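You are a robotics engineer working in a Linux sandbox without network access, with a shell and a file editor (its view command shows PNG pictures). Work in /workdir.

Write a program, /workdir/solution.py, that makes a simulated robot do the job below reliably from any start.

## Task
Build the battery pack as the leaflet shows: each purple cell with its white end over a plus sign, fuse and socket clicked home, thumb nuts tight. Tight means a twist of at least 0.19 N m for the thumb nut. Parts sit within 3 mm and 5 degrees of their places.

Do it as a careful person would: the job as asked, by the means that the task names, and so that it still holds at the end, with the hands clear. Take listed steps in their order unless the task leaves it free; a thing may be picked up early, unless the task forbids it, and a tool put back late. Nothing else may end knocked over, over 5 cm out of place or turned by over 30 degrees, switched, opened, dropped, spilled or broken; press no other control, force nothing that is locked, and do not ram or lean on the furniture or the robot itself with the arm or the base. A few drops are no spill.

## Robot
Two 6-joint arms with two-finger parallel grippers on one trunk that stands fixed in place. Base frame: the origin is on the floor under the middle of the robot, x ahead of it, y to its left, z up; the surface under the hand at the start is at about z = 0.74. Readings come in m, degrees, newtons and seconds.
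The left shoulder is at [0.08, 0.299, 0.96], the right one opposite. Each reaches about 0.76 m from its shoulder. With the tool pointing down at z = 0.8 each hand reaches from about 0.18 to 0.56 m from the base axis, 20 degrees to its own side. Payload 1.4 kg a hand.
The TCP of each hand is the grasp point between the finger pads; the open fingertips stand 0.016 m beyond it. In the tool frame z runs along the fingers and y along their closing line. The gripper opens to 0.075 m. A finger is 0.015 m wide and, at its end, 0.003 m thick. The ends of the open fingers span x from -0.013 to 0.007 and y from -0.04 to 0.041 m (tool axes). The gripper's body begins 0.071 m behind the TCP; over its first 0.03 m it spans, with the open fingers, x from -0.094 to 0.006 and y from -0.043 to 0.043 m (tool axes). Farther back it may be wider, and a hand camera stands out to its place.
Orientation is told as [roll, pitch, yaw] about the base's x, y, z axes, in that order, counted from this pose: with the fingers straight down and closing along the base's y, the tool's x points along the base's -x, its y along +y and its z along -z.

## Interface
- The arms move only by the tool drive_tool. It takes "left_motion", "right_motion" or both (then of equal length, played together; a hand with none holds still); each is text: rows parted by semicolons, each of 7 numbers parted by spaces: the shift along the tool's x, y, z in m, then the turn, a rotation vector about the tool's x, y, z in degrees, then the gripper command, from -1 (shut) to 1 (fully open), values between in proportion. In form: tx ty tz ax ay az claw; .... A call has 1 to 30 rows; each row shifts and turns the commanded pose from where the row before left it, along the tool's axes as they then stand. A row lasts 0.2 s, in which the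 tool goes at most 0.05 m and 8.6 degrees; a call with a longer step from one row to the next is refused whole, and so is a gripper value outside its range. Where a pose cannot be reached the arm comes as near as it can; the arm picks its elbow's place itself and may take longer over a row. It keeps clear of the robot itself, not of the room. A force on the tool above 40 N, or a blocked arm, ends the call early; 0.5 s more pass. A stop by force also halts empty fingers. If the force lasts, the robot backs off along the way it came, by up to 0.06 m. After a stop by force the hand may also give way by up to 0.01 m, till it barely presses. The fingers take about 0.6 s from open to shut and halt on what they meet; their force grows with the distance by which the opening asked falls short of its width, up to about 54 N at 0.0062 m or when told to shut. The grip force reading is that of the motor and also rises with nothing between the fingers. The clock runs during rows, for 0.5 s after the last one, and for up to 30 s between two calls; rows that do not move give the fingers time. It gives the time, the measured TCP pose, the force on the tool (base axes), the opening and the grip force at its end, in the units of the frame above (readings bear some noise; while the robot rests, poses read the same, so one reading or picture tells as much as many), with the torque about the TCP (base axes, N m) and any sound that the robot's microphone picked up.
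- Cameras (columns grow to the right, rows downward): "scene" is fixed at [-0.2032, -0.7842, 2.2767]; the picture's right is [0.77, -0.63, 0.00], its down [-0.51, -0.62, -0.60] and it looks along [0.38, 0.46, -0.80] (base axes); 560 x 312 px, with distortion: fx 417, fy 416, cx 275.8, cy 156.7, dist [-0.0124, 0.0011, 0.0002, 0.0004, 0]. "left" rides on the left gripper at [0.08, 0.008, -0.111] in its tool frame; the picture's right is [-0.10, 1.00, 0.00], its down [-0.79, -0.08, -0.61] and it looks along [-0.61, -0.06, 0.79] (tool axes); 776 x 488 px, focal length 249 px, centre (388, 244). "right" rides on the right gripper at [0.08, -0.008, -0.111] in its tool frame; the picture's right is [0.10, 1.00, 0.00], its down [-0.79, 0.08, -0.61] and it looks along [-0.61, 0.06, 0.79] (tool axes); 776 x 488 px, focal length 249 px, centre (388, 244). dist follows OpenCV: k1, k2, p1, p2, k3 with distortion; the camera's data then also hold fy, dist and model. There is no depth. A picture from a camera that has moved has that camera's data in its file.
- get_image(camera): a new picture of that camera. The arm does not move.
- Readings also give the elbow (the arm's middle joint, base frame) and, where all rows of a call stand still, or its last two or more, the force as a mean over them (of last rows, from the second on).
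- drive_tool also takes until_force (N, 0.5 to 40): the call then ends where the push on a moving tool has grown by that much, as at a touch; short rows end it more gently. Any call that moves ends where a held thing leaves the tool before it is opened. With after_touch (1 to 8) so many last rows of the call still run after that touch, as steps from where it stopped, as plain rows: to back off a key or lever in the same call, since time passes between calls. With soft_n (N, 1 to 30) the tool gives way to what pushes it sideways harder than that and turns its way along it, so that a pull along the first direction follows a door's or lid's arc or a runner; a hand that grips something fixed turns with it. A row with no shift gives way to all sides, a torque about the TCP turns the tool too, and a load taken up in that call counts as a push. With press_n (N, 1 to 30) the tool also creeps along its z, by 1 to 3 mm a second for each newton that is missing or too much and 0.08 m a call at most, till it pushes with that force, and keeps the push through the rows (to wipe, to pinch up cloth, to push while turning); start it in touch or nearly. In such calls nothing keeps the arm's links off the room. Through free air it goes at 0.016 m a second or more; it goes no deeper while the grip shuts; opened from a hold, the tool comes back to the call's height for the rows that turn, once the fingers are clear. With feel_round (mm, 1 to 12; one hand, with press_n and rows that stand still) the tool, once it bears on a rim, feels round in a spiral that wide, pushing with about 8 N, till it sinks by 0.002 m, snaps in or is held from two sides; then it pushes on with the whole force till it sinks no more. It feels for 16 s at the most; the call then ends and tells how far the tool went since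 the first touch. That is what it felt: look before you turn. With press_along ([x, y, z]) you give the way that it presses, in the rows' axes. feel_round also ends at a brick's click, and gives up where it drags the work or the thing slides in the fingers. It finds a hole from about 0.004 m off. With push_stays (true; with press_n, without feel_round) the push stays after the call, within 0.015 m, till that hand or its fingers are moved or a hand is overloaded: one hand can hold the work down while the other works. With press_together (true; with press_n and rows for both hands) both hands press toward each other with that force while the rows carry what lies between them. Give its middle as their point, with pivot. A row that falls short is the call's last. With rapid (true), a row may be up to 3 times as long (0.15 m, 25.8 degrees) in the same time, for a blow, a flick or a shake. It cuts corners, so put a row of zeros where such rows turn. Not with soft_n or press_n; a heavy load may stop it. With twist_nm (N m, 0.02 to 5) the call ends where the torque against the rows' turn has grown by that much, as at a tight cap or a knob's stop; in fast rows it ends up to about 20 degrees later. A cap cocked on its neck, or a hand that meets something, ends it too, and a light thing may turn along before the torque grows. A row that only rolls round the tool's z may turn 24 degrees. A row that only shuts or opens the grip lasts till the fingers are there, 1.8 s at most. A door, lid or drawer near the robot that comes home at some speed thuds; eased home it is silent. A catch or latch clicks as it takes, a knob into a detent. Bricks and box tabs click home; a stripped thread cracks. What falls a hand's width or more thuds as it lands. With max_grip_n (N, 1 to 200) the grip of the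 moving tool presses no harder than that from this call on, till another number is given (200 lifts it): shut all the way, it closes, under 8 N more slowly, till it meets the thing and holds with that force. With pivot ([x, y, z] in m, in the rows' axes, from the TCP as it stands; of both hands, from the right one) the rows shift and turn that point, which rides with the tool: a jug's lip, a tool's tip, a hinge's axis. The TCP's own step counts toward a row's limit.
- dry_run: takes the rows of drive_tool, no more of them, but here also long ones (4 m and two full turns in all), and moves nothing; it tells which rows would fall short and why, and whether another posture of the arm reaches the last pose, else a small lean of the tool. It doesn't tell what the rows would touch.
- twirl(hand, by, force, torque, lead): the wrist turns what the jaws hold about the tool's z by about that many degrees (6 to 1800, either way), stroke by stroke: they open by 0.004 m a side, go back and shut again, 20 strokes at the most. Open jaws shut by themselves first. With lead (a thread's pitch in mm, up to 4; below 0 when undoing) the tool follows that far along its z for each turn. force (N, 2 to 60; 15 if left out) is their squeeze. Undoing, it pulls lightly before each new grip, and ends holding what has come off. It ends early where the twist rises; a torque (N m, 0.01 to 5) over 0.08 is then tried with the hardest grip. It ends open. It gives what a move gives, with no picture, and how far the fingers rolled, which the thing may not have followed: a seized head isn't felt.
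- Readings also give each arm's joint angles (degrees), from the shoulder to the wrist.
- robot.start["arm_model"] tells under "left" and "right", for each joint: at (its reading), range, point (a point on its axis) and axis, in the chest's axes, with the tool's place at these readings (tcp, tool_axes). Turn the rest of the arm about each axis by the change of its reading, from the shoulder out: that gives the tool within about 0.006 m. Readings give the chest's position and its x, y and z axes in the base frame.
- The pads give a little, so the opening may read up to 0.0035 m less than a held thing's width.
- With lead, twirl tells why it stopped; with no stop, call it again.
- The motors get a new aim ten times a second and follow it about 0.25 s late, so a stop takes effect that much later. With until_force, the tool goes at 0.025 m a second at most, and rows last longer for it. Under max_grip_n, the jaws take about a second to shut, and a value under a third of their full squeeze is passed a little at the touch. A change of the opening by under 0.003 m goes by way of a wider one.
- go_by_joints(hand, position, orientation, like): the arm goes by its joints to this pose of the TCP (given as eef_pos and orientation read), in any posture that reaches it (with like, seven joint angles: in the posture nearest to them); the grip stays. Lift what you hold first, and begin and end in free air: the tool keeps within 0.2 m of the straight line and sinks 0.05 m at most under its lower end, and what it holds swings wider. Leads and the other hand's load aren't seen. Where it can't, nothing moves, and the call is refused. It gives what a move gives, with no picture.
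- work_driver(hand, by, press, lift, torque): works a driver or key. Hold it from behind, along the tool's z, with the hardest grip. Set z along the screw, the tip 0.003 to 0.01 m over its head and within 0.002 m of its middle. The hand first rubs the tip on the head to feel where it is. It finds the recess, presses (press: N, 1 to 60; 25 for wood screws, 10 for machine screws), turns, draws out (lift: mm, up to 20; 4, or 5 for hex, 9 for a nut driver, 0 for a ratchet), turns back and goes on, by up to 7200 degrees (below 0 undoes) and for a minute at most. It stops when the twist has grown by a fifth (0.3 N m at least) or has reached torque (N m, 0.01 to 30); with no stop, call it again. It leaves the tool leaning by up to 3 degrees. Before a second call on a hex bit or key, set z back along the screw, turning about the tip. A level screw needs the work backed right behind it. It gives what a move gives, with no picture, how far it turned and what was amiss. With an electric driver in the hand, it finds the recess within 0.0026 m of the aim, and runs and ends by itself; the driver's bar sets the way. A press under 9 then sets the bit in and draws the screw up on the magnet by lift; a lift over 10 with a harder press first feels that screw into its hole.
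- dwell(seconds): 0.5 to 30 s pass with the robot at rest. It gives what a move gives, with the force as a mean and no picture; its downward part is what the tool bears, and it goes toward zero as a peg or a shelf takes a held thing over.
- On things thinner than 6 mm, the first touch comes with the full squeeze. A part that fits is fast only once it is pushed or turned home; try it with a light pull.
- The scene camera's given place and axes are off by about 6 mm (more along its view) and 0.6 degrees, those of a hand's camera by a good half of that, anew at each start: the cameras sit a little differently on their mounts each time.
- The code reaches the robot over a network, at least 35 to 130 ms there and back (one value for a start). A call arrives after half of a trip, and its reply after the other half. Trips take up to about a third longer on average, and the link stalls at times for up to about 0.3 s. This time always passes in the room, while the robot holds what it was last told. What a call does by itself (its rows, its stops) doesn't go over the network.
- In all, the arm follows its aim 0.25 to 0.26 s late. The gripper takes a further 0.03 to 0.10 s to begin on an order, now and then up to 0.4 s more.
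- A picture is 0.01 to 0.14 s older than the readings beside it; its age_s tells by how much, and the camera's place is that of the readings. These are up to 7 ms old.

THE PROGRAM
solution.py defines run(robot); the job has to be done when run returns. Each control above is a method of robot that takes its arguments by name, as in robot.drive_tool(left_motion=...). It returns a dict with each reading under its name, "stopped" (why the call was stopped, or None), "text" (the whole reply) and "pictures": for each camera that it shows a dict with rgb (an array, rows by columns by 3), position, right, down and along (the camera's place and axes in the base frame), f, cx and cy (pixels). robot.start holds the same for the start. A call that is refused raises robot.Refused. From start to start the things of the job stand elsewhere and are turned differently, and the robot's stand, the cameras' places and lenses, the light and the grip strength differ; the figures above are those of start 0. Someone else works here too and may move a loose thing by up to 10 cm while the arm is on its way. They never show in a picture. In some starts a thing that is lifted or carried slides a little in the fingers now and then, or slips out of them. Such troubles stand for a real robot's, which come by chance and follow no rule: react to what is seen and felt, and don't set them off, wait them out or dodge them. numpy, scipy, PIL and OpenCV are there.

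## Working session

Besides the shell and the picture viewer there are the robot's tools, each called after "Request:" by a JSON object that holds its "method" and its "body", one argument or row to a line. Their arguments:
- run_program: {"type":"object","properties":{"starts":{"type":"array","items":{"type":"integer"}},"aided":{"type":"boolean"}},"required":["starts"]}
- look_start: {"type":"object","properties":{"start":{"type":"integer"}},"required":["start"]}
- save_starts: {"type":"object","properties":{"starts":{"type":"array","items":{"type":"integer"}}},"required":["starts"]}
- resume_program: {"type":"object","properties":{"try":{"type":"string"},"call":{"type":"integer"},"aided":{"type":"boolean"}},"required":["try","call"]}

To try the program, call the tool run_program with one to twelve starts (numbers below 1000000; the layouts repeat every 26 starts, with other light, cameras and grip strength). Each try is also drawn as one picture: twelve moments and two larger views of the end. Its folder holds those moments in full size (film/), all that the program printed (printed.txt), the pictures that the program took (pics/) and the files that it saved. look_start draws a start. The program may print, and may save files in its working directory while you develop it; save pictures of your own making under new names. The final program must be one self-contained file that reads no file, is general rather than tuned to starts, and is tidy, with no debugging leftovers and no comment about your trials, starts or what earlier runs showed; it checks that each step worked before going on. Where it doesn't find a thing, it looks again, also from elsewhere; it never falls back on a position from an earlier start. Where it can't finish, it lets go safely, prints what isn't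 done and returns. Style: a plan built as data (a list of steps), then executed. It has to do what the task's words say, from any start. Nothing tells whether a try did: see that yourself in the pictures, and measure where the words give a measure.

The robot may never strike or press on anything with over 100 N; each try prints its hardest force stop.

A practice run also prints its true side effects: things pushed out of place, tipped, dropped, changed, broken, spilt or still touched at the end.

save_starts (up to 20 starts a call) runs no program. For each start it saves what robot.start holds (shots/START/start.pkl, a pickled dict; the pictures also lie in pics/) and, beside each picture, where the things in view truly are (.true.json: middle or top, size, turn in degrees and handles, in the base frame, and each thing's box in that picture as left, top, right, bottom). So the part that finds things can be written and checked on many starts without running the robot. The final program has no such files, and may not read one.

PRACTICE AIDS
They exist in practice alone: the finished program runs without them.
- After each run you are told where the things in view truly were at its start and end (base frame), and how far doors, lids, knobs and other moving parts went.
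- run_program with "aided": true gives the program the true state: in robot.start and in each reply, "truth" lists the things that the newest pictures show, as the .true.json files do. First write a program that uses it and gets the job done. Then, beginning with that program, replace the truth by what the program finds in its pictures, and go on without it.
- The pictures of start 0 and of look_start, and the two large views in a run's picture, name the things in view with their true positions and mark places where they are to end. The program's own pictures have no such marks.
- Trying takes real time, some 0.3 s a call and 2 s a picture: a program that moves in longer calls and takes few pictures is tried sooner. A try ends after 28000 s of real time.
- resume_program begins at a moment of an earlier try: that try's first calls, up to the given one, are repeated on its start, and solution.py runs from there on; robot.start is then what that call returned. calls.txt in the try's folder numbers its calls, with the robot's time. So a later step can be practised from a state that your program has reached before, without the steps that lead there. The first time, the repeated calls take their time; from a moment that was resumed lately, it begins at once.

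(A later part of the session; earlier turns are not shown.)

```bash
cd /workdir/dev; cat src/j_plan.py
```

```text
from i_survey import *  # dev

# ---------------------------------------------------------------- choosing grasps

TAKING_MARGINS = (7.0, 4.5, 2.5)
LEAVING_MARGINS = (4.0, 2.2, 1.3)
REGRASP_COST = 3.5
SQUEEZE_COST = 10.0
LIFT = 45.0
# The fingers point down by at least this share of their length.
STEEPEST = 0.45
PLATES = (BLUE_PLATE, RED_PLATE)
HAND_OUTPOSTS = np.vstack([grid((-5.5, 5.5), 0, TIP), grid(-98, (-45, 45), -54), grid(99, (-20, 20), -100)])
Grasps = collections.namedtuple("Grasps", "tools widths costs")


class Crowded(Trouble):
    """A thing can't be taken where it lies."""


def spread(a, b, points):
    """How far the points get apart at most, in two poses: along the bench, and in height."""
    apart = apply(a, points) - apply(b, points)
    return np.hypot(apart[:, 0], apart[:, 1]).max(), np.abs(apart[:, 2]).max()


def same_way_round(kind, at, like):
    """The pose, with a round thing turned about its axis to be most like the other pose."""
    if kind.spin is None:
        return at
    options = at @ turn(kind.spin, np.arange(0, 360, 0.5))
    return options[(options * like)[:, :3, :3].sum((1, 2)).argmax()]


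@functools.lru_cache(maxsize=None)
def grasps_of(kind):
    """The ways to hold a kind of thing: tool poses in its frame, each with the width held and a cost."""
    tilts = np.arange(0, 360, 5 if kind.size.max() < 40 else 7.5)
    corner = 4 * np.minimum(np.abs(np.sin(np.radians(tilts))), np.abs(np.cos(np.radians(tilts))))
    tools, widths, costs = [], [], []
    for (axis, width, depth, points, cost), sign, shallow in itertools.product(kind.holds, (1, -1), (0, 1.7)):
        y, z = sign * axis, np.roll(axis, 1)
        facing = pose(axes=np.array([np.cross(y, z), y, z]).T) @ turn(Y, tilts)
        facing[:, :3, 3] = facing[:, :3, 2] * (depth - shallow - corner - TIP)[:, None]
        hand = hand_points(width + 4)[::3, :3]
        for point in points:
            own = shift(*point) @ facing
            inside = (hand @ own[:, :3, :3].transpose(0, 2, 1) + own[:, None, :3, 3]).reshape(-1, 3)
            own = own[kind.body.distance(inside).reshape(len(own), -1).min(1) > 1]
            off_middle = np.linalg.norm(point) / (0.3 * kind.size.max() + 10)
            tools.append(own)
            widths += [width] * len(own)
            costs += [0.5 * shallow + off_middle ** 2 + cost] * len(own)
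    return Grasps(np.concatenate(tools), np.array(widths), np.array(costs))


@functools.lru_cache(maxsize=None)
def lying_grasps(kind):
    """For each way that a thing can lie: which grasps keep the hand clear of the bench."""
    grasps = grasps_of(kind)
    tools = kind.all_rests[:, None] @ grasps.tools
    clear = tools[..., 2, 2] < -STEEPEST
    for width in set(grasps.widths):
        points, some = hand_points(width + 2 * TAKING_MARGINS[-1]), grasps.widths == width
        clear[:, some] &= (tools[:, some, 2, :3] @ points[:, :3].T + tools[:, some, 2, 3:] - points[:, 3]).min(-1) > 0.2
    return clear


@functools.lru_cache(maxsize=None)
def fingertip_grasps():
    """The ways to put the lowest edge of the shut fingertips on the origin."""
    turns = grid(range(-180, 180, 10), (0, 10, 20, 30, 40, 50, 56, 62), (0, -60, 60))
    tools = np.array([tool_pose((0, 0, 0), yaw, forward) @ turn(Z, roll) for yaw, forward, roll in turns])
    tools = np.array([tool @ shift(*np.clip(8 * tool[2, :2], -1, 1) * (5.5, 2.7), -TIP) for tool in tools])
    return Grasps(tools, np.zeros(len(tools)), np.abs(turns[:, 2]) / 60)


def away(tool):
    """The way up, per mm of height, that keeps each finger in its own plane and leads away from the stand."""
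    body = apply(tool, HAND_HULL)
    nearest = body[body[:, 2] < STAND_TOP, 0].min(initial=tool[0, 3] - 20)
    way = Z + X * np.clip((STAND_X + 30 - nearest) / 40, 0, 0.9)
    way -= tool[:3, 1] * (way @ tool[:3, 1])
    return way / max(way[2], 0.8)


def effort(scene, arm, tools):
    """What it costs to work with the tool there, and to see it; infinite where the arm can't, or can't lift from there."""
    def beyond(value, scale):
        return (np.maximum(value, 0) / scale) ** 2

    costs = np.full(tools.shape[:-2], np.inf, np.float32)
    lowest = (tools[..., 2, :3] @ HAND_OUTPOSTS.T).min(-1) + tools[..., 2, 3]
    possible = (tools[..., 2, 2] < -STEEPEST) & (lowest > 0.5)
    joints = arm.joints_for(tools[possible])
    reached = arm.model.slack(joints) > 2.5
    possible[possible], joints = reached, joints[reached]
    tools = tools[possible]
    room = np.minimum(arm.model.slack(joints), arm.model.slack(arm.joints_for(shift(z=LIFT) @ tools)) + 4)
    tilt = np.degrees(np.arccos(np.minimum(-tools[:, 2, 2], 1)))
    eyes, tips = (tools @ arm.mount)[:, :3, 3], (tools @ shift(z=TIP))[:, :3, 3]
    by_stand, near = np.full(len(tools), np.inf), tips[:, 0] < STAND_X + 150
    by_stand[near] = stand_room(arm, joints[near])
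    cost = (beyond(32 - joints[:, 2], 11) + beyond(14 - room, 9) + beyond(tilt, 45) + beyond(14 - by_stand, 6)
            + beyond(0.5 - unit(eyes - tips)[:, 2], 0.25) + np.minimum(beyond(behind_stand(eyes + 30 * Z, tips) + 10, 12), 12)
            + np.minimum(beyond(12 - scene.wrist_room(arm, joints), 8), 25))
    costs[possible] = np.where((room > 2.5) & (by_stand > 1), cost, np.inf)
    return costs


def crowding(room):
    return np.where(room > 0.2, (np.maximum(3 - room, 0) / 1.6) ** 2, np.inf)


class Station:
    """Poses in which a thing may be taken or left, and the cost of that by arm, pose and grasp.

    Till it has been checked, a cost counts only what is in the way of the fingers' corners.
    The things in `skip` aren't in the way, and all others are `leeway` mm farther off than they seem.
    `care` tells how much an awkward posture counts."""

    def __init__(self, scene, arms, grasps, poses, costs, margins, skip=(), usable=None, leeway=0.0, care=1.0):
        self.scene, self.grasps, self.poses, self.margins = scene, grasps, np.array(poses), margins
        self.skip, self.leeway, self.checked = skip, leeway, {}
        self.costs = np.full((len(arms), len(poses), len(grasps.costs)), np.inf, np.float32)
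        for a, arm in enumerate(arms):
            chosen = np.arange(len(grasps.costs)) if usable is None else np.flatnonzero(usable[a])
            for p in np.array_split(np.arange(len(poses)), len(poses) * len(chosen) // 50000 + 1):
                tools = self.poses[p, None] @ grasps.tools[chosen]
                self.costs[a][np.ix_(p, chosen)] = care * effort(scene, arm, tools) + np.array(costs)[p, None]
        self.crowding = np.zeros(self.costs.shape[1:], np.float32)
        for width in set(grasps.widths) if usable is None else ():
            p, g = np.nonzero(np.isfinite(self.costs).any(0) & (grasps.widths == width))
            corners = hand_points(width + 2 * margins[-1])[-FINGER_CORNERS:]
            room = scene.clearance(self.poses[p] @ grasps.tools[g], corners, skip, 3) + leeway
            self.crowding[p, g] = np.where(room > -2, np.minimum(crowding(room), SQUEEZE_COST), np.inf)
        self.costs += self.crowding
        self.least = self.costs.min(1)

    def tightness(self, tool, width):
        """The cost of the things that crowd the hand at a grasp, and the opening at which it is least.

        At the worst, the hand makes do with less room than it should have."""
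        frames = np.array([shift(*height * away(tool)) @ tool for height in (0, 7, 16, 30)])
        widest, best = self.margins[0], (np.inf, width + 2 * self.margins[-1])
        for margin in np.minimum(self.margins, (FULL_GAP - width) / 2):
            points = hand_points(width + 2 * margin)
            room = self.scene.clearance(frames, points, self.skip, 4).min() + self.leeway
            best = min(best, (float(crowding(room)) + (widest - margin) ** 2 / widest / 4, width + 2 * margin))
            if room > 3 or room < -8:
                return best
        if best[0] == np.inf and room > -5:
            room = self.scene.clearance(frames, points * (1, 1, 1, 0.3), self.skip, 4).min() + self.leeway
            return SQUEEZE_COST + float(crowding(room)), width + 2 * margin
        return best

    def check(self, p, g):
        """Counts in what crowds the hand. Tells whether that was new."""
        if (p, g) in self.checked:
            return False
        cost, self.checked[p, g] = self.tightness(self.poses[p] @ self.grasps.tools[g], self.grasps.widths[g])
        self.costs[:, p, g] += max(cost - self.crowding[p, g], 0) if cost < np.inf else cost
        self.least[:, g] = self.costs[:, :, g].min(1)
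        return True

    def check_best(self, a, g):
        """Checks poses till the best one for that arm and grasp is known. Tells whether anything was new."""
        fresh = False
        while np.isfinite(self.least[a, g]) and self.check(self.costs[a, :, g].argmin(), g):
            fresh = True
        return fresh


def cheapest(costs):
    return np.unravel_index(costs.argmin(), costs.shape)


def best_grasp(*stations):
    """The least cost of a grasp that suits all the stations, with its arm and number."""
    while True:
        costs = sum(station.least for station in stations) + stations[0].grasps.costs
        a, g = cheapest(costs)
        if costs[a, g] == np.inf or not any(station.check_best(a, g) for station in stations):
            return costs[a, g], a, g


def set_down(scene, thing):
    """A thing's pose, moved onto the ground if it is seen a little above or in it."""
    kind = thing.kind
    gap = apply(thing.pose, kind.body.corners)[:, 2].min() - scene.ground(thing.place)
    lowered = shift(z=-max(gap, -4)) @ thing.pose
    if gap < 0 or gap < 5.5 and lies_level(thing) and (gap < 2.5 or all(
            other.distance(apply(lowered, kind.skin[:, :3])).min() > -1 for other in scene.things if other is not thing)):
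        return lowered
    return thing.pose


class Source(Station):
    """The ways to take a thing. Fingers that close on it askew turn it on the bench, or tip a standing plate.

    After each failure with the thing, other grasps are favoured."""

    def __init__(self, scene, arms, thing):
        kind, self.thing = thing.kind, thing
        thing.pose = set_down(scene, thing)
        hemmed_in = any(other.kind in (CASE, TRAY) and other.distance([thing.place * [1, 1, 0] + 3 * Z])[0] < 2
                        for other in scene.things)
        if kind in PLATES and thing.pose[2, 2] > 0.9:
            angles = np.arange(-28, 29, 7)
            skewed = thing.pose @ shift(z=12) @ turn(Y, angles) @ shift(z=-12)
        else:
            angles = np.zeros(1) if kind is NUT or hemmed_in or kind.size.max() > 100 else np.arange(-24, 25, 12)
            skewed = shift(*thing.place) @ turn(Z, angles) @ shift(*-thing.place) @ thing.pose
        spins = np.array([UPRIGHT]) if kind.spin is None else kind.twins
        self.skews = np.repeat(angles, len(spins))
        super().__init__(scene, arms, grasps_of(kind), (skewed[:, None] @ spins).reshape(-1, 4, 4),
                         (self.skews / 10) ** 2 + np.abs(self.skews) / 10, TAKING_MARGINS, [thing])
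        self.costs += 1.5 * thing.failures * np.random.default_rng(thing.failures).random(len(self.grasps.costs))
        self.least = self.costs.min(1)

    def check(self, p, g):
        self.skip = () if self.skews[p] else [self.thing]
        return super().check(p, g)


class Target(Station):
    """The ways to leave a thing in its seat. A grasp costs more if it suits none of the better ways in."""

    def __init__(self, scene, arms, grasps, seat, skip, leeway=0.0):
        super().__init__(scene, arms, grasps, *seat.options(), LEAVING_MARGINS, skip, None, leeway, 2.0 if seat.push else 1.0)
        self.seat = seat
        if len(seat.ways) > 1:
            starts = np.array([[seat.stops(at, way[:1])[0] for at in self.poses] for way in seat.ways])
            handicaps = np.array([[seat.handicap(way)] for way in seat.ways])
            for arm, costs in zip(arms, self.costs):
                p, g = np.nonzero(np.isfinite(costs))
                efforts = effort(scene, arm, starts[:, p] @ grasps.tools[g]) / 2
                efforts[-1] = np.minimum(efforts[-1], 10)
                costs[p, g] += (efforts + handicaps).min(0)
            self.least = self.costs.min(1)


class Move:
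    """An arm takes a thing and leaves it: in its seat or, if that can't be done with one grasp, at a spare place."""

    def __init__(self, arms, source, a, g, spare=None):
        p = source.costs[a, :, g].argmin()
        self.arm, self.thing, self.spare = arms[a], source.thing, spare
        self.grasp, self.width, self.opening = source.grasps.tools[g], source.grasps.widths[g], source.checked[p, g]
        self.turned, self.askew = inv(self.thing.pose) @ source.poses[p], source.skews[p] != 0
        log("  move", self.thing.kind.name, self.thing.place.round(), self.arm.side, "w", self.width, "open", self.opening, "skew", source.skews[p], "cost", source.least[a, g], "joints", self.arm.joints_for(source.poses[p] @ self.grasp).round(), "direct" if spare is None else spare[:3, 3].round())  # dev


def spare_places(scene, thing, near, count=700):
    """Poses on bare bench, clear of all things, in which the thing can lie; and their costs."""
    kind, random = thing.kind, np.random.default_rng(len(scene.things) + int(thing.place[0]))
    cells = np.argwhere(scene.bare > 16) * scene.area.step + scene.area.low
    cells = cells[(cells[:, 0] < 600) & (np.linalg.norm(cells - near[:2], axis=1) < 450)]
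    rests = random.choice(len(kind.all_rests), 6 * count, p=unit(np.r_[3.0, np.ones(len(kind.all_rests) - 1)]) ** 2)
    poses = turn(Z, random.uniform(0, 360, len(rests))) @ kind.all_rests[rests]
    poses[:, :2, 3] += random.choice(np.vstack([cells, thing.place[:2]]), len(rests))
    corners = np.c_[grid(*kind.body.bounds.T), np.zeros(8)]
    skin = np.vstack([corners, kind.skin[::len(kind.skin) // 25 + 1]])
    world = skin[:, :3] @ poses[:, :3, :3].transpose(0, 2, 1) + poses[:, None, :3, 3]
    good = np.flatnonzero(scene.bare[scene.area.cells(world)].min(1) > 8)
    for other in scene.things:
        if other is not thing:
            good = good[other.distance(world[good].reshape(-1, 3)).reshape(-1, len(skin)).min(1) > 16]
    good = good[:count]
    return poses[good], 2.5 * (rests[good] > 0) + np.linalg.norm(poses[good, :2, 3] - near[:2], axis=1) / 500


def plan_relay(scene, arms, source, target, limit):
    """A move to a spare place from which the thing gets on to the target, if there is one that costs less than the limit.

    Where no place leads there, one that turns the thing the right way up will do."""
    thing, grasps, seat = source.thing, source.grasps, target and target.seat
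    poses, costs = spare_places(scene, thing, (thing.place + seat.place) / 2 if seat else thing.place)
    usable = np.zeros(source.least.shape, bool)
    for station, lying in itertools.product(filter(None, (source, target)), lying_grasps(thing.kind)):
        least = np.where(lying, station.least + grasps.costs, np.inf)
        usable |= least < least.min() + 5
    if not (len(poses) and usable.any()):
        return None
    spare, some = Station(scene, arms, grasps, poses, costs, TAKING_MARGINS, [thing], usable), np.flatnonzero(usable.any(0))
    tipped = np.linalg.norm(poses[:, 2, :3] - (seat.pose if seat else thing.kind.rests[0])[2, :3], axis=1)
    while True:
        there = spare.costs[..., some] + (source.least + grasps.costs)[:, None, some]
        onward = spare.costs[..., some] + ((target.least if seat else 0 * usable) + grasps.costs)[:, None, some]
        costs = there.min((0, 2)) + np.minimum(onward.min((0, 2)), 40 + 20 * tipped) + REGRASP_COST
        p = costs.argmin()
        if costs[p] >= limit:
            return None
        (a1, g1), (a2, g2) = ((a, some[g]) for a, g in (cheapest(there[:, p]), cheapest(onward[:, p])))
        goes_on = seat and np.isfinite(onward[a2, p].min())
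        if not (source.check_best(a1, g1) or spare.check(p, g1)
                or goes_on and (target.check_best(a2, g2) or spare.check(p, g2))):
            log("  relay", costs[p], "then", arms[a2].side, spare.costs[a2, p, g2], "usable", len(some))  # dev
            return Move(arms, source, a1, g1, poses[p])


def plan_move(scene, arms, things, seat=None):
    """The next move that takes one of the things toward the seat; without a seat, one out of the way."""
    kind, sources, direct = things[0].kind, [], (np.inf,)
    target = seat and Target(scene, arms, grasps_of(kind), seat, things)
    last = best_grasp(target)[0] if seat else 0.0
    if last == np.inf:
        raise Trouble("no hand can leave the %s in its place" % kind.name)
    for thing in things:
        sources.append(Source(scene, arms, thing))
        if seat:
            direct = min(direct, (*best_grasp(sources[-1], target), sources[-1]), key=lambda option: option[0])
        if direct[0] < last + 1.5:
            break
    first, source = min(((best_grasp(source)[0], source) for source in sources), key=lambda option: option[0])
    log("  plan first", first, "last", last, "direct", direct[0])  # dev
    if first == np.inf:
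        raise Crowded("no hand can take the %s" % kind.name)
    relay = direct[0] > first + last + REGRASP_COST and plan_relay(scene, arms, source, target, direct[0])
    if not relay and direct[0] == np.inf:
        raise Trouble("no grasp takes the %s to its place" % kind.name)
    return relay or Move(arms, direct[3], *direct[1:3])


class Seat:
    """Where a part belongs, and how it gets there.

    entry: the height over the seat from which it can touch the housing. throat: the height below which nothing
    can hold it up any more. drops: where it may be let go, as (y, z) from the seat. leans: the angles by which
    its far side may then be up, about the pivot. ways: each lists stops on the way in, as (x, y, z, degrees
    about x, degrees about y) from the seat; some lie beyond a wall, which then guides the part.
    jam: how far short of its last stop it may be held up. wiggles: how widely it is then moved round, try by try.
    righting: the height at which it is pushed upright, if it would stay leaning.
    push: the force with which it is felt in; without one it is lowered. snaps: it has to click home.
    thread: how far it is then screwed down."""

    def __init__(self, housing, name, kind, place, yaw=0.0, entry=15.0, throat=5.0, drops=((0, 0),), leans=(0,),
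                 pivot=(0, 0, 0), ways=(), jam=4.5, wiggles=(3.5, 5.5), righting=0.0, push=0.0, snaps=False, thread=0.0):
        self.name, self.kind, self.pose = name, kind, housing @ shift(*place) @ turn(Z, yaw)
        self.place, self.axes = self.pose[:3, 3], housing[:3, :3]
        self.entry, self.throat, self.drops, self.leans, self.pivot = entry, throat, drops, leans, np.array(pivot, float)
        self.ways, self.failed = (*ways, ((0, 0, entry + 5, 0, 0), (0, 0, 0, 0, 0))), []
        self.jam, self.wiggles, self.righting = jam, wiggles, righting
        self.push, self.snaps, self.thread = push, snaps, thread

    def handicap(self, way):
        """A way costs more each time that it has failed. The last one, straight down, is a makeshift."""
        return 4.0 * self.failed.count(way) + 7.0 * (way is self.ways[-1])

    def options(self):
        """The poses in which the part may be let go, and their costs."""
        poses, costs = [], []
        for (aside, drop), lean in itertools.product(self.drops, self.leans):
            leaning = shift(*self.pivot) @ turn(Y, -lean) @ shift(*-self.pivot)
            poses.append(shift(*self.axes @ (0, aside, drop)) @ self.pose @ leaning @ self.kind.twins)
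            costs += [abs(aside) / 4 + drop / 5 + (lean / 6) ** 2] * len(self.kind.twins)
        return np.concatenate(poses), costs

    def stops(self, release, way):
        """The part's poses on a way in, for one pose to let it go in."""
        above = release[2, 3] - self.place[2]
        return np.array([nudged(release, np.r_[self.axes @ (x, y, max(z - above, 0)), self.axes[:, :2] @ np.radians(tips)])
                         for x, y, z, *tips in way])

    def home(self, at):
        """The seat's pose that is most like a pose of the part."""
        options = self.pose @ self.kind.twins
        return same_way_round(self.kind, options[np.linalg.norm(rotvec(options @ inv(at)), axis=1).argmin()], at)

    def miss(self, at):
        """How far a pose of the part is from the seat at most: along the bench, and in height."""
        return spread(at, self.home(at), self.kind.body.corners)

    def holds(self, at):
        sideways, height = self.miss(at)
        return sideways < 5.5 and height < min(self.throat - 1, 2.6 + self.kind.size.max() / 65)
```

```bash
cd /workdir/dev; cat src/c_vision.py; cat main.py build.py stub.sh
```

```text
from a_geom import *  # dev

# ---------------------------------------------------------------- fitting shapes to pictures

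UNSEEN, OTHER, BENCH, PALE, GREY, DARK, BLACK, RED, ORANGE, YELLOW, GREEN, BLUE, PURPLE = range(13)
# What things are made of: a typical colour, and the tints that it shows in pictures, the usual one first.
PAINTS = {
    "background": ((110, 150, 185), (UNSEEN, *range(1, 13))),
    "hand": ((50, 52, 58), (UNSEEN, DARK, BLACK, GREY)),
    "plastic": ((185, 188, 192), (GREY, PALE, DARK)),
    "base": ((150, 152, 155), (GREY, PALE, DARK)),
    "floor": ((120, 122, 126), (GREY, PALE, DARK)),
    "steel": ((215, 215, 220), (GREY, PALE, DARK, BENCH, OTHER)),
    "white": ((225, 226, 228), (GREY, PALE)),
    "hole": ((100, 125, 150), (UNSEEN, *range(1, 13))),
    "ink": ((22, 22, 24), (BLACK, DARK)),
    "slate": ((62, 65, 72), (DARK, BLACK, GREY)),
    "red": ((200, 50, 45), (RED,)),
    "blue": ((40, 75, 170), (BLUE,)),
    "purple": ((135, 70, 190), (PURPLE,)),
    "orange": ((220, 100, 30), (ORANGE, RED)),
    "yellow": ((205, 175, 25), (YELLOW,)),
    "brass": ((150, 115, 25), (YELLOW, ORANGE, BLACK, OTHER)),
    "bore": ((50, 30, 5), (UNSEEN, *range(1, 13))),
    "green": ((50, 115, 65), (GREEN,))}
PAINT_COLOURS = np.array([colour for colour, _ in PAINTS.values()], float)
PAINT_TINTS = np.array([np.isin(np.arange(13), tints) for _, tints in PAINTS.values()])
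USUAL_TINTS = np.array([tints[0] for _, tints in PAINTS.values()])


@functools.lru_cache(maxsize=64)
def paint_numbers(shape):
    return np.array([list(PAINTS).index(name) for name in shape.paints])


class View:
    """A picture, with the camera's pose and the shapes of the hand that hide part of it."""

    def __init__(self, picture, camera):
        self.rgb = cv2.GaussianBlur(np.ascontiguousarray(picture["rgb"]), (0, 0), 0.6)
        self.focal = picture["f"]
        self.centre = np.array([picture["cx"], picture["cy"]]) - 0.5
        self.camera = camera
        self.riders, self.sighting, self.balance, self.contrast = [], None, np.ones(3, np.float32), 1.0

    def pixels(self, local):
        return local[..., :2] / np.maximum(local[..., 2:], 1e-6) * self.focal + self.centre

    def project(self, points):
        return self.pixels(apply(inv(self.camera), points))

    def rays(self, pixels):
        flat = (np.asarray(pixels) - self.centre) / self.focal
        return np.concatenate([flat, np.ones_like(flat[..., :1])], -1)

    def on_level(self, pixels, height):
        """Where the pixels' rays meet the level plane at that height."""
        rays = self.rays(pixels) @ self.camera[:3, :3].T
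        return self.camera[:3, 3] + rays * (height - self.camera[2, 3]) / np.minimum(rays[..., 2:], -1e-6)

    def inside(self, pixels, margin=3):
        return ((pixels > margin) & (pixels < np.array(self.rgb.shape[1::-1]) - 1 - margin)).all(-1)

    def sample(self, pixels):
        if not pixels.size:
            return np.zeros((*pixels.shape[:-1], 3))
        pixels = pixels.astype(np.float32)
        return cv2.remap(self.rgb, pixels[..., 0], pixels[..., 1], cv2.INTER_LINEAR,
                         borderMode=cv2.BORDER_REPLICATE).astype(np.float32)

    def tints(self):
        """The kind of colour at each pixel."""
        hue, saturation, value = cv2.split(cv2.cvtColor(self.rgb * self.balance / 185, cv2.COLOR_RGB2HSV))
        bluish = (hue > 192) & (hue < 232)
        vivid = (saturation > 0.42) & (value > 0.22)
        rules = {RED: vivid & ((hue < 11) | (hue > 335)),
                 ORANGE: vivid & (hue < 31),
                 YELLOW: vivid & (hue < 64),
                 GREEN: (saturation > 0.25) & (value > 0.2) & (hue > 108) & (hue < 175),
                 PURPLE: (saturation > 0.25) & (value > 0.22) & (hue > 245) & (hue < 310),
                 BLUE: vivid & (hue > 200) & (hue < 245) & (saturation > 0.63),
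                 BLACK: value < 0.2,
                 BENCH: bluish & (saturation > 0.27) & (value > 0.5),
                 DARK: (value < 0.55) & (saturation < 0.36),
                 PALE: bluish & (saturation > 0.15),
                 GREY: saturation < 0.2}
        tints = np.select(list(rules.values()), list(rules), OTHER).astype(np.uint8)
        rows, columns = tints.shape
        coarse = np.mgrid[2:rows:4, 2:columns:4][::-1].transpose(1, 2, 0)
        hand = (self.trace([], self.rays(coarse.reshape(-1, 2)))[1] >= 0).reshape(coarse.shape[:2])
        hand = cv2.dilate(hand.astype(np.uint8), np.ones((3, 3), np.uint8))
        tints[cv2.resize(hand, (columns, rows), interpolation=cv2.INTER_NEAREST) > 0] = UNSEEN
        return tints

    def tints_at(self, points):
        local = apply(inv(self.camera), points)
        pixels = self.pixels(local)
        seen = (local[..., 2] > 20) & self.inside(pixels, 0)
        column, row = np.moveaxis(np.rint(pixels * seen[..., None]).astype(int), -1, 0)
        return np.where(seen, self.tints[row, column], UNSEEN)

    def marking(self, shape, at, others):
        """How much of a body's picture shows the marks that it should, less those that should show but don't."""
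        corners = self.project(apply(at, shape.corners))
        pixels = grid(*np.linspace(corners.min(0), corners.max(0), 36).T)
        pixels = pixels[self.inside(pixels)]
        _, which, paint, _ = self.trace([(shape, at), *others], self.rays(pixels))
        own = paint_numbers(shape)[0]
        plain, marks = (which == 0) & (paint == own), (which == 0) & (paint != own)
        if not (plain.any() and marks.any()):
            return 0.0
        strength = self.sample(pixels[None])[0] * self.balance @ (PAINT_COLOURS[own] - PAINT_COLOURS[own].mean())
        return (0.6 - np.clip(strength[marks] / max(np.median(strength[plain]), 1), 0, 1.2)).sum() / (which == 0).sum()

    def trace(self, bodies, rays):
        """Depth, body number, paint and expected colour for rays in the camera's frame."""
        depth, which = np.full(len(rays), np.inf), np.full(len(rays), -1)
        paint, light = np.zeros(len(rays), int), np.ones(len(rays))
        bodies = list(bodies) + [(shape, self.camera @ at) for shape, at in self.riders]
        for number, (shape, at) in enumerate(bodies):
            eye = inv(at) @ self.camera
            turned = rays @ eye[:3, :3].T
            near = np.flatnonzero(shape.may_meet(eye[:3, 3], turned))
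            if len(near):
                reach, solid, normal = shape.cast(eye[:3, 3], turned[near])
                first = reach < depth[near]
                hit = near[first]
                depth[hit], which[hit] = reach[first], number
                paint[hit] = paint_numbers(shape)[solid[first]]
                light[hit] = 0.7 + 0.3 * normal[first] @ at[2, :3]
        return depth, which, paint, PAINT_COLOURS[paint] * light[:, None]


def colour_balance(views):
    """Gains that give the bench its usual colour in the pictures of one camera."""
    colours = []
    for view in views:
        pixels = view.project(view.camera[:3, 3] * [1, 1, 0] + grid(range(-60, 121, 10), range(-150, 151, 10), 0))
        colours.append(view.sample(pixels[None, view.inside(pixels)])[0])
    colours = np.vstack(colours).astype(np.float32)
    hue, saturation, value = cv2.cvtColor(colours[None], cv2.COLOR_RGB2HSV)[0].T
    bench = (hue > 185) & (hue < 235) & (saturation > 0.22) & (saturation < 0.62) & (value > 80)
    bench &= saturation >= np.percentile(saturation[bench], 30)
    return (PAINT_COLOURS[0] / np.median(colours[bench], 0)).astype(np.float32)


class Edges:
    """The edges of one body that a view should show, and what lies on either side of each.

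    Of a body in the hand's shade, any face may be the darker one."""

    SIDES = np.array([1, -1])[:, None, None]

    def __init__(self, view, shape, at, others=(), most=700, margin=3.0, shaded=False):
        self.view, self.shaded = view, shaded
        seen = inv(view.camera) @ at
        points, tangents = shape.outline(inv(seen)[:3, 3])
        local = apply(seen, points)
        keep = np.flatnonzero((local[:, 2] > 25) & view.inside(view.pixels(local)))
        runs = np.abs(tangents[keep]).argmax(1)
        rare_first = np.random.default_rng(0).random(len(keep)) * np.bincount(runs, minlength=3)[runs]
        keep = keep[np.argsort(rare_first)[:4 * most]]
        bodies = [(shape, at)] + list(others)
        depth = view.trace(bodies, local[keep] / local[keep, 2:])[0]
        keep = keep[depth > local[keep, 2] - 0.08]
        pixels = view.pixels(local[keep])
        run = view.pixels(local[keep] + 0.1 * tangents[keep] @ seen[:3, :3].T) - pixels
        normals = unit(run[:, ::-1] * [1, -1])
        probes = (pixels + self.SIDES * normals).reshape(-1, 2)
        depth, which, paint, colour = (a.reshape(2, len(keep), *a.shape[1:])
                                       for a in view.trace(bodies, view.rays(probes)))
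        colour = np.where(paint[..., None] == 0, view.sample(pixels + margin * self.SIDES * normals),
                          colour / view.balance)
        step = colour[0] - colour[1]
        covered = ((which > 0) & (depth < local[keep, 2] - 1.5)).any(0)
        plain = (np.linalg.norm(step, axis=1) > 40) | (which < 0).any(0)
        good = np.flatnonzero(plain & ~covered & (which == 0).any(0))[:most]
        self.index, self.paint = keep[good], paint[:, good]
        self.points, self.normals, self.step = points[self.index], normals[good], step[good]
        self.found, self.weight = pixels[good], np.zeros(len(good))

    def tints_agree(self, at, moves):
        """For each move in the picture, side and edge: whether the tint there is what it should be."""
        allowed = PAINT_TINTS[self.paint]
        allowed[..., [OTHER, DARK, BLACK]] |= self.shaded
        for side in (0, 1):
            bare = np.flatnonzero(self.paint[side] == 0)
            allowed[side, bare, USUAL_TINTS[self.paint[1 - side, bare]]] = False
        probes = self.view.project(apply(at, self.points)) + np.where(
            self.paint == 0, 2.6, 1.6 + 0.7 * self.shaded)[..., None] * self.SIDES * self.normals
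        column, row = np.moveaxis(np.rint(probes).astype(int) + np.array(moves, int)[:, None, None], -1, 0)
        rows, columns = self.view.tints.shape
        tints = self.view.tints[row.clip(0, rows - 1), column.clip(0, columns - 1)]
        return allowed[[[0], [1]], np.arange(len(self.points)), tints]

    def slid(self, at, mm):
        """The pose, moved across the view by `mm` at most, at which the tints agree best."""
        if len(self.points) < 8:
            return at
        middle = apply(at, self.points.mean(0))
        scale = apply(inv(self.view.camera), middle)[2] / self.view.focal
        stride = max(1, int(mm / scale / 6))
        moves = grid(*[np.arange(-7, 8) * stride] * 2)
        moves = moves[np.hypot(*moves.T) * scale < mm]
        score = self.tints_agree(at, moves).mean((1, 2)) - 0.003 * np.hypot(*moves.T) * scale
        return shift(*self.view.camera[:3, :2] @ moves[score.argmax()] * scale) @ at

    def search(self, at, reach):
        """Finds each edge within `reach` pixels of where the pose puts it."""
        pixels = self.view.project(apply(at, self.points))
        offsets = np.arange(-reach - 1, reach + 1.1, 0.5)
        profile = self.view.sample(pixels[:, None] + offsets[:, None] * self.normals[:, None])
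        change = (profile[:, 2:] - profile[:, :-2]) / self.view.contrast
        slope = (change * unit(self.step)[:, None]).sum(2)
        if self.shaded:
            slope = np.where((self.paint[0] == self.paint[1])[:, None], np.abs(slope), slope)
        slope *= np.clip(slope / (np.linalg.norm(change, axis=2) + 1e-6) / 0.7, 0, 1)
        before, here, after = slope[:, :-2], slope[:, 1:-1], slope[:, 2:]
        offsets = offsets[2:-2]
        full = 0.3 * np.maximum(np.linalg.norm(self.step, axis=1, keepdims=True), 30)
        strength = np.minimum(here / full, 1) * ((here > before) & (here >= after) & (here > 4))
        peak = (strength * np.exp(-0.7 * (offsets / reach) ** 2)).argmax(1)
        pick = np.arange(len(peak)), peak
        bend = np.minimum(before[pick] - 2 * here[pick] + after[pick], -1e-6)
        fine = np.clip(0.25 * (before[pick] - after[pick]) / bend, -0.3, 0.3)
        self.found = pixels + (offsets[peak] + fine)[:, None] * self.normals
        self.weight = np.clip((strength[pick] - 0.15) / 0.5, 0, 1)

    def misses(self, at):
        return ((self.view.project(apply(at, self.points)) - self.found) * self.normals).sum(1)

    def equations(self, at, scale):
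        """Robust normal equations for a nudge of the body's pose."""
        world = apply(at, self.points)
        local = apply(inv(self.view.camera), world)
        slant = (self.normals * local[:, :2]).sum(1) / local[:, 2]
        rate = (np.c_[self.normals, -slant] * self.view.focal / local[:, 2:]) @ self.view.camera[:3, :3].T
        jacobian = np.c_[rate, np.cross(world - at[:3, 3], rate)]
        miss = self.misses(at)
        weight = self.weight / (1 + (miss / scale) ** 2) ** 2
        return (jacobian.T * weight) @ jacobian, -(jacobian.T * weight) @ miss

    def support(self, at):
        return (self.weight / (1 + (self.misses(at) / 0.9) ** 4)).sum()


def stiffness(mm, degrees, axes=np.eye(3)):
    """The information matrix of a pose that is known to so many mm and degrees along the axes."""
    spread = np.r_[np.ones(3) * mm, np.radians(np.ones(3) * degrees)]
    frame = np.kron(np.eye(2), axes)
    return frame @ np.diag(spread ** -2.0) @ frame.T


class Fit:
    """The pose of a shape that best matches the edges in the views, starting from a guess.

    Where there are several views, each may see the shape a little off, as its camera is.
    With `slide`, the colours first place it in each view, within so many mm."""

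    def __init__(self, views, shape, guess, prior, others=(), reaches=(6, 3, 1.5), most=700, slide=0, shaded=False):
        own = [Edges(view, shape, guess, others, 120).slid(guess, slide) if slide else guess for view in views]
        at = own[0] if len(views) == 1 else guess
        firm = stiffness(1.4, 0.3) if len(views) > 1 else stiffness(0.003, 0.001)
        for stage, reach in enumerate(reaches):
            if stage == 0 or np.abs(difference(at, traced) * [1, 1, 1, 40, 40, 40]).max() > 1:
                traced = at
                self.edges = [Edges(view, shape, seen, others, most, reach + 1, shaded)
                              for view, seen in zip(views, own)]
            for _ in range(2):
                for edges, seen in zip(self.edges, own):
                    edges.search(seen, reach)
                for scale in (0.8 * reach, 0.5 * reach):
                    terms = [edges.equations(seen, scale) for edges, seen in zip(self.edges, own)]
                    normals, pulls = np.array([t[0] for t in terms]), np.array([t[1] for t in terms])[..., None]
                    gaps = difference(np.array(own), at)[..., None]
                    apart = np.linalg.norm(gaps[:, :3], axis=1, keepdims=True)
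                    tie = firm / (1 + (apart / max(3, np.median(apart))) ** 2)
                    gains = np.linalg.inv(normals + tie)
                    self.information = (tie @ gains @ normals).sum(0)
                    pull = (tie @ gains @ (pulls + normals @ gaps)).sum(0)[:, 0] + prior @ difference(guess, at)
                    step = np.linalg.solve(self.information + prior, pull)
                    steps = gains @ (pulls + tie @ (step[:, None] - gaps))
                    at, own = nudged(at, step), [nudged(seen, delta[:, 0]) for seen, delta in zip(own, steps)]
        self.pose, self.own = at, own
        self.count = sum(len(edges.points) for edges in self.edges)
        self.support = sum(edges.support(seen) for edges, seen in zip(self.edges, own))
        self.share = self.support / max(self.count, 1)

    def agreement(self):
        """The share of the edges that have the right tints on both sides."""
        return sum(edges.tints_agree(seen, [(0, 0)]).all(1).sum()
                   for edges, seen in zip(self.edges, self.own)) / max(self.count, 1)


class Overhead:
    """The views merged into maps of a patch of the bench, as if seen from straight above."""

    def __init__(self, views, low, high, step=2.0):
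        self.views, self.low, self.step = views, np.array(low[:2], float), step
        self.x, self.y = (np.arange(a, b, step, dtype=np.float32) for a, b in zip(low[:2], high))
        self.layers = {}

    def layer(self, view, height):
        """The view's tint at each cell of the level plane at that height."""
        seen = inv(view.camera) @ shift(*self.low, height)
        plane = seen[:3, [1, 0, 3]] * [self.step, self.step, 1]
        lens = np.array([[view.focal, 0, view.centre[0]], [0, view.focal, view.centre[1]], [0, 0, 1]])
        return cv2.warpPerspective(view.tints, lens @ plane, (len(self.y), len(self.x)),
                                   flags=cv2.WARP_INVERSE_MAP | cv2.INTER_NEAREST)

    def weights(self):
        """For each view, how much it counts at each cell: the more, the steeper it looks down on it."""
        cameras = np.array([view.camera[:3, 3] for view in self.views], np.float32)
        return [np.rint(255 * (z * z / ((self.x[:, None] - x) ** 2 + (self.y - y) ** 2 + z * z)) ** 3).astype(np.uint8)
                for x, y, z in cameras]

    def share(self, tints, height):
        """At each cell, the share of the views that show one of the tints."""
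        if height not in self.layers:
            votes = np.zeros((13, len(self.x) * len(self.y)), np.uint16)
            for view, weight in zip(self.views, self.weights):
                near = np.flatnonzero(weight > 1)
                votes[self.layer(view, height).ravel()[near], near] += weight.ravel()[near]
            votes[UNSEEN] = 0
            self.layers[height] = (votes * (np.float32(255) / (votes.sum(0, np.float32) + 1))).astype(np.uint8)
        return self.layers[height][list(tints)].sum(0, np.float32).reshape(len(self.x), -1) / 255

    def cells(self, points):
        index = np.rint((points[..., :2] - self.low) / self.step).astype(int)
        return np.clip(index[..., 0], 0, len(self.x) - 1), np.clip(index[..., 1], 0, len(self.y) - 1)

    def search(self, pattern, yaws, count, apart):
        """The best matches of a pattern, as (score, level pose on the bench), `apart` mm from each other.

        A pattern lists (weight, tints, height, points); its first entry tells where to try it."""
        maps = [self.share(tints, height) for _, tints, height, _ in pattern]
        anchor = pattern[0][3].mean(0)
        near = cv2.blur(maps[0], (5, 5))[::2, ::2]
        spots = np.argwhere(near > 0.25 * min(near.max(), 0.8) + 0.01) * 2
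        if not len(spots):
            return []
        border = int(260 / self.step)
        width = len(self.y) + 2 * border
        maps = [np.pad(shares, border).ravel() for shares in maps]
        scores = np.zeros((len(yaws), len(spots)), np.float32)
        for k, axes in enumerate(turn(Z, yaws)[:, :2, :2]):
            for shares, (weight, _, _, points) in zip(maps, pattern):
                offsets = np.rint((points - anchor) @ axes.T / self.step).astype(int) + border
                scores[k] += weight * shares[(offsets @ [width, 1])[:, None] + spots @ [width, 1]].mean(0)
        scores /= sum(max(entry[0], 0) for entry in pattern)
        spots = spots * self.step + self.low
        best, matches = scores.max(0), []
        while len(matches) < count and best.max() > 0:
            i = best.argmax()
            matches.append((best[i], shift(*spots[i]) @ turn(Z, yaws[scores[:, i].argmax()]) @ shift(*-anchor)))
            best[np.linalg.norm(spots - spots[i], axis=1) < apart] = 0
        return matches
"""dev runner: the job with checkpoints, truth in the log, and resuming"""
from s2 import *
from l_job import *
def truth(R,kind,near):
    key={'lid':'lid','bar':'bar','blue plate':'plate','red plate':'plate'}.get(kind.name,kind.name)
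    T=[(np.array(t['centre'])*1e3-[0,0,740],t.get('yaw'),t.get('tilt')) for t in (R.truth or []) if key in t['name']]
    return min(T,key=lambda t:np.linalg.norm(t[0]-near),default=None)
def start(robot):
    n=0;path=None
    if robot.start['clock']>1:
        R=json.load(open('/workdir/dev/resume.json'));path=min(list(R)[::-1],key=lambda f:round(abs(R[f]-robot.start["clock"]),1));n=int(path.split('ck_')[1].split('_')[0])
    robot=Recorder(robot,n);install(robot)
    mf=open('meas.pkl','wb')
    def meas(w,seat,fit,view):
        L=w.load;H=inv(w.housing.pose);E=inv(L.arm.error);now=E@L.pose;t=truth(robot,seat.kind,now[:3,3])
        pickle.dump(dict(n=robot.n,name=seat.name,side=L.arm.side,now=H@now,fit=H@E@fit.pose,taken=H@E@L.arm.tool@inv(L.taken),tool=H@E@L.arm.tool,truth=t,score=fit.score,H=w.housing.pose,err=L.arm.error),mf);mf.flush()
    a_geom.HOOKS['meas']=meas
    if not path: w=Assembler(robot);w.plus=w.survey();w.views=None;log('plus',w.plus);return w
    w=load_state(path,robot);w.__class__=Assembler
    for k,v in dict(farthest=w.scene.corner[0]+300,placed=[],current=None,searches=0,heard=0,plus=PLUS_SIDES).items(): w.__dict__.setdefault(k,v)
    for t in w.scene.things: t.__dict__.setdefault('failures',0);t.__dict__.setdefault('sure',t.score>.75 and t.kind not in(FUSE,SOCKET,BOARD))
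    for a in w.arms:
        a.robot=robot;a.read(robot.start)
        if 'goal' not in a.__dict__: a.goal,a.drag,a.lag=a.aim,np.zeros(6),np.zeros(6)
    return w
def run(robot,skip=(),last=99,tries=4,near=True):
    import l_job;l_job.TRIES=tries;stuck=0
    w=start(robot);R=w.arms[0].robot
    try:
        plan=leaflet_seats(w.housing.pose,w.plus)
        w.step=getattr(w,'step',0)
        if w.step==0 and near and not getattr(w,'neared',0):
            checkpoint(w,'near')
            for t in list(w.shut_in(plan)): log('BRING NEAR',t.kind.name);w.bring_near(t)
            w.neared=1
        while w.step<min(len(plan),last):
            seat=plan[w.step]
            if w.step not in skip:
                checkpoint(w,seat.name)
                try: w.fill(seat)
                except Stuck as e:
                    log('STUCK',e);print('STUCK',e);stuck+=1
                    if stuck>2 or w.step<2: break
                log('truth',truth(R,seat.kind,seat.place),'seat',seat.place)
            w.step+=1
        w.park();print('done')
    except Exception: log(traceback.format_exc());print(traceback.format_exc()[-300:])
    checkpoint(w,'end');import resource;log('mem',resource.getrusage(0).ru_maxrss//1000)
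"""python build.py [out]: concatenates src/a..l without the dev lines"""
import glob,re,sys
HEAD='''"""Builds the battery pack of the leaflet.

The hand cameras first survey the bench; their sightings of the housing calibrate both arms. Each part is then found
by fitting its shape to the pictures. The plan is a list of seats in the leaflet's order. For each, a grasp is chosen
(by way of a spare place if one grasp can't do it), the part is measured in the fingers, put in, and checked.
"""
'''
parts=[]
for f in sorted(glob.glob('/workdir/dev/src/?_*.py')):
    parts.append(''.join(l for l in open(f) if not l.rstrip().endswith('# dev')).strip('\n'))
s=HEAD+'\n'+'\n\n\n'.join(parts)+'\n'
s=re.sub(r'\n{4,}','\n\n\n',s)
open(sys.argv[1] if len(sys.argv)>1 else '/workdir/solution.py','w').write(s)
print(len(s.split('\n')),'lines; longest',max(map(len,s.split('\n'))))
#!/bin/bash
# stub.sh "args": writes the dev stub
printf 'import sys; sys.path.insert(0,"/workdir/dev")\nimport main\ndef run(robot): main.run(robot,%s)\n' "$1" > /workdir/solution.py
```

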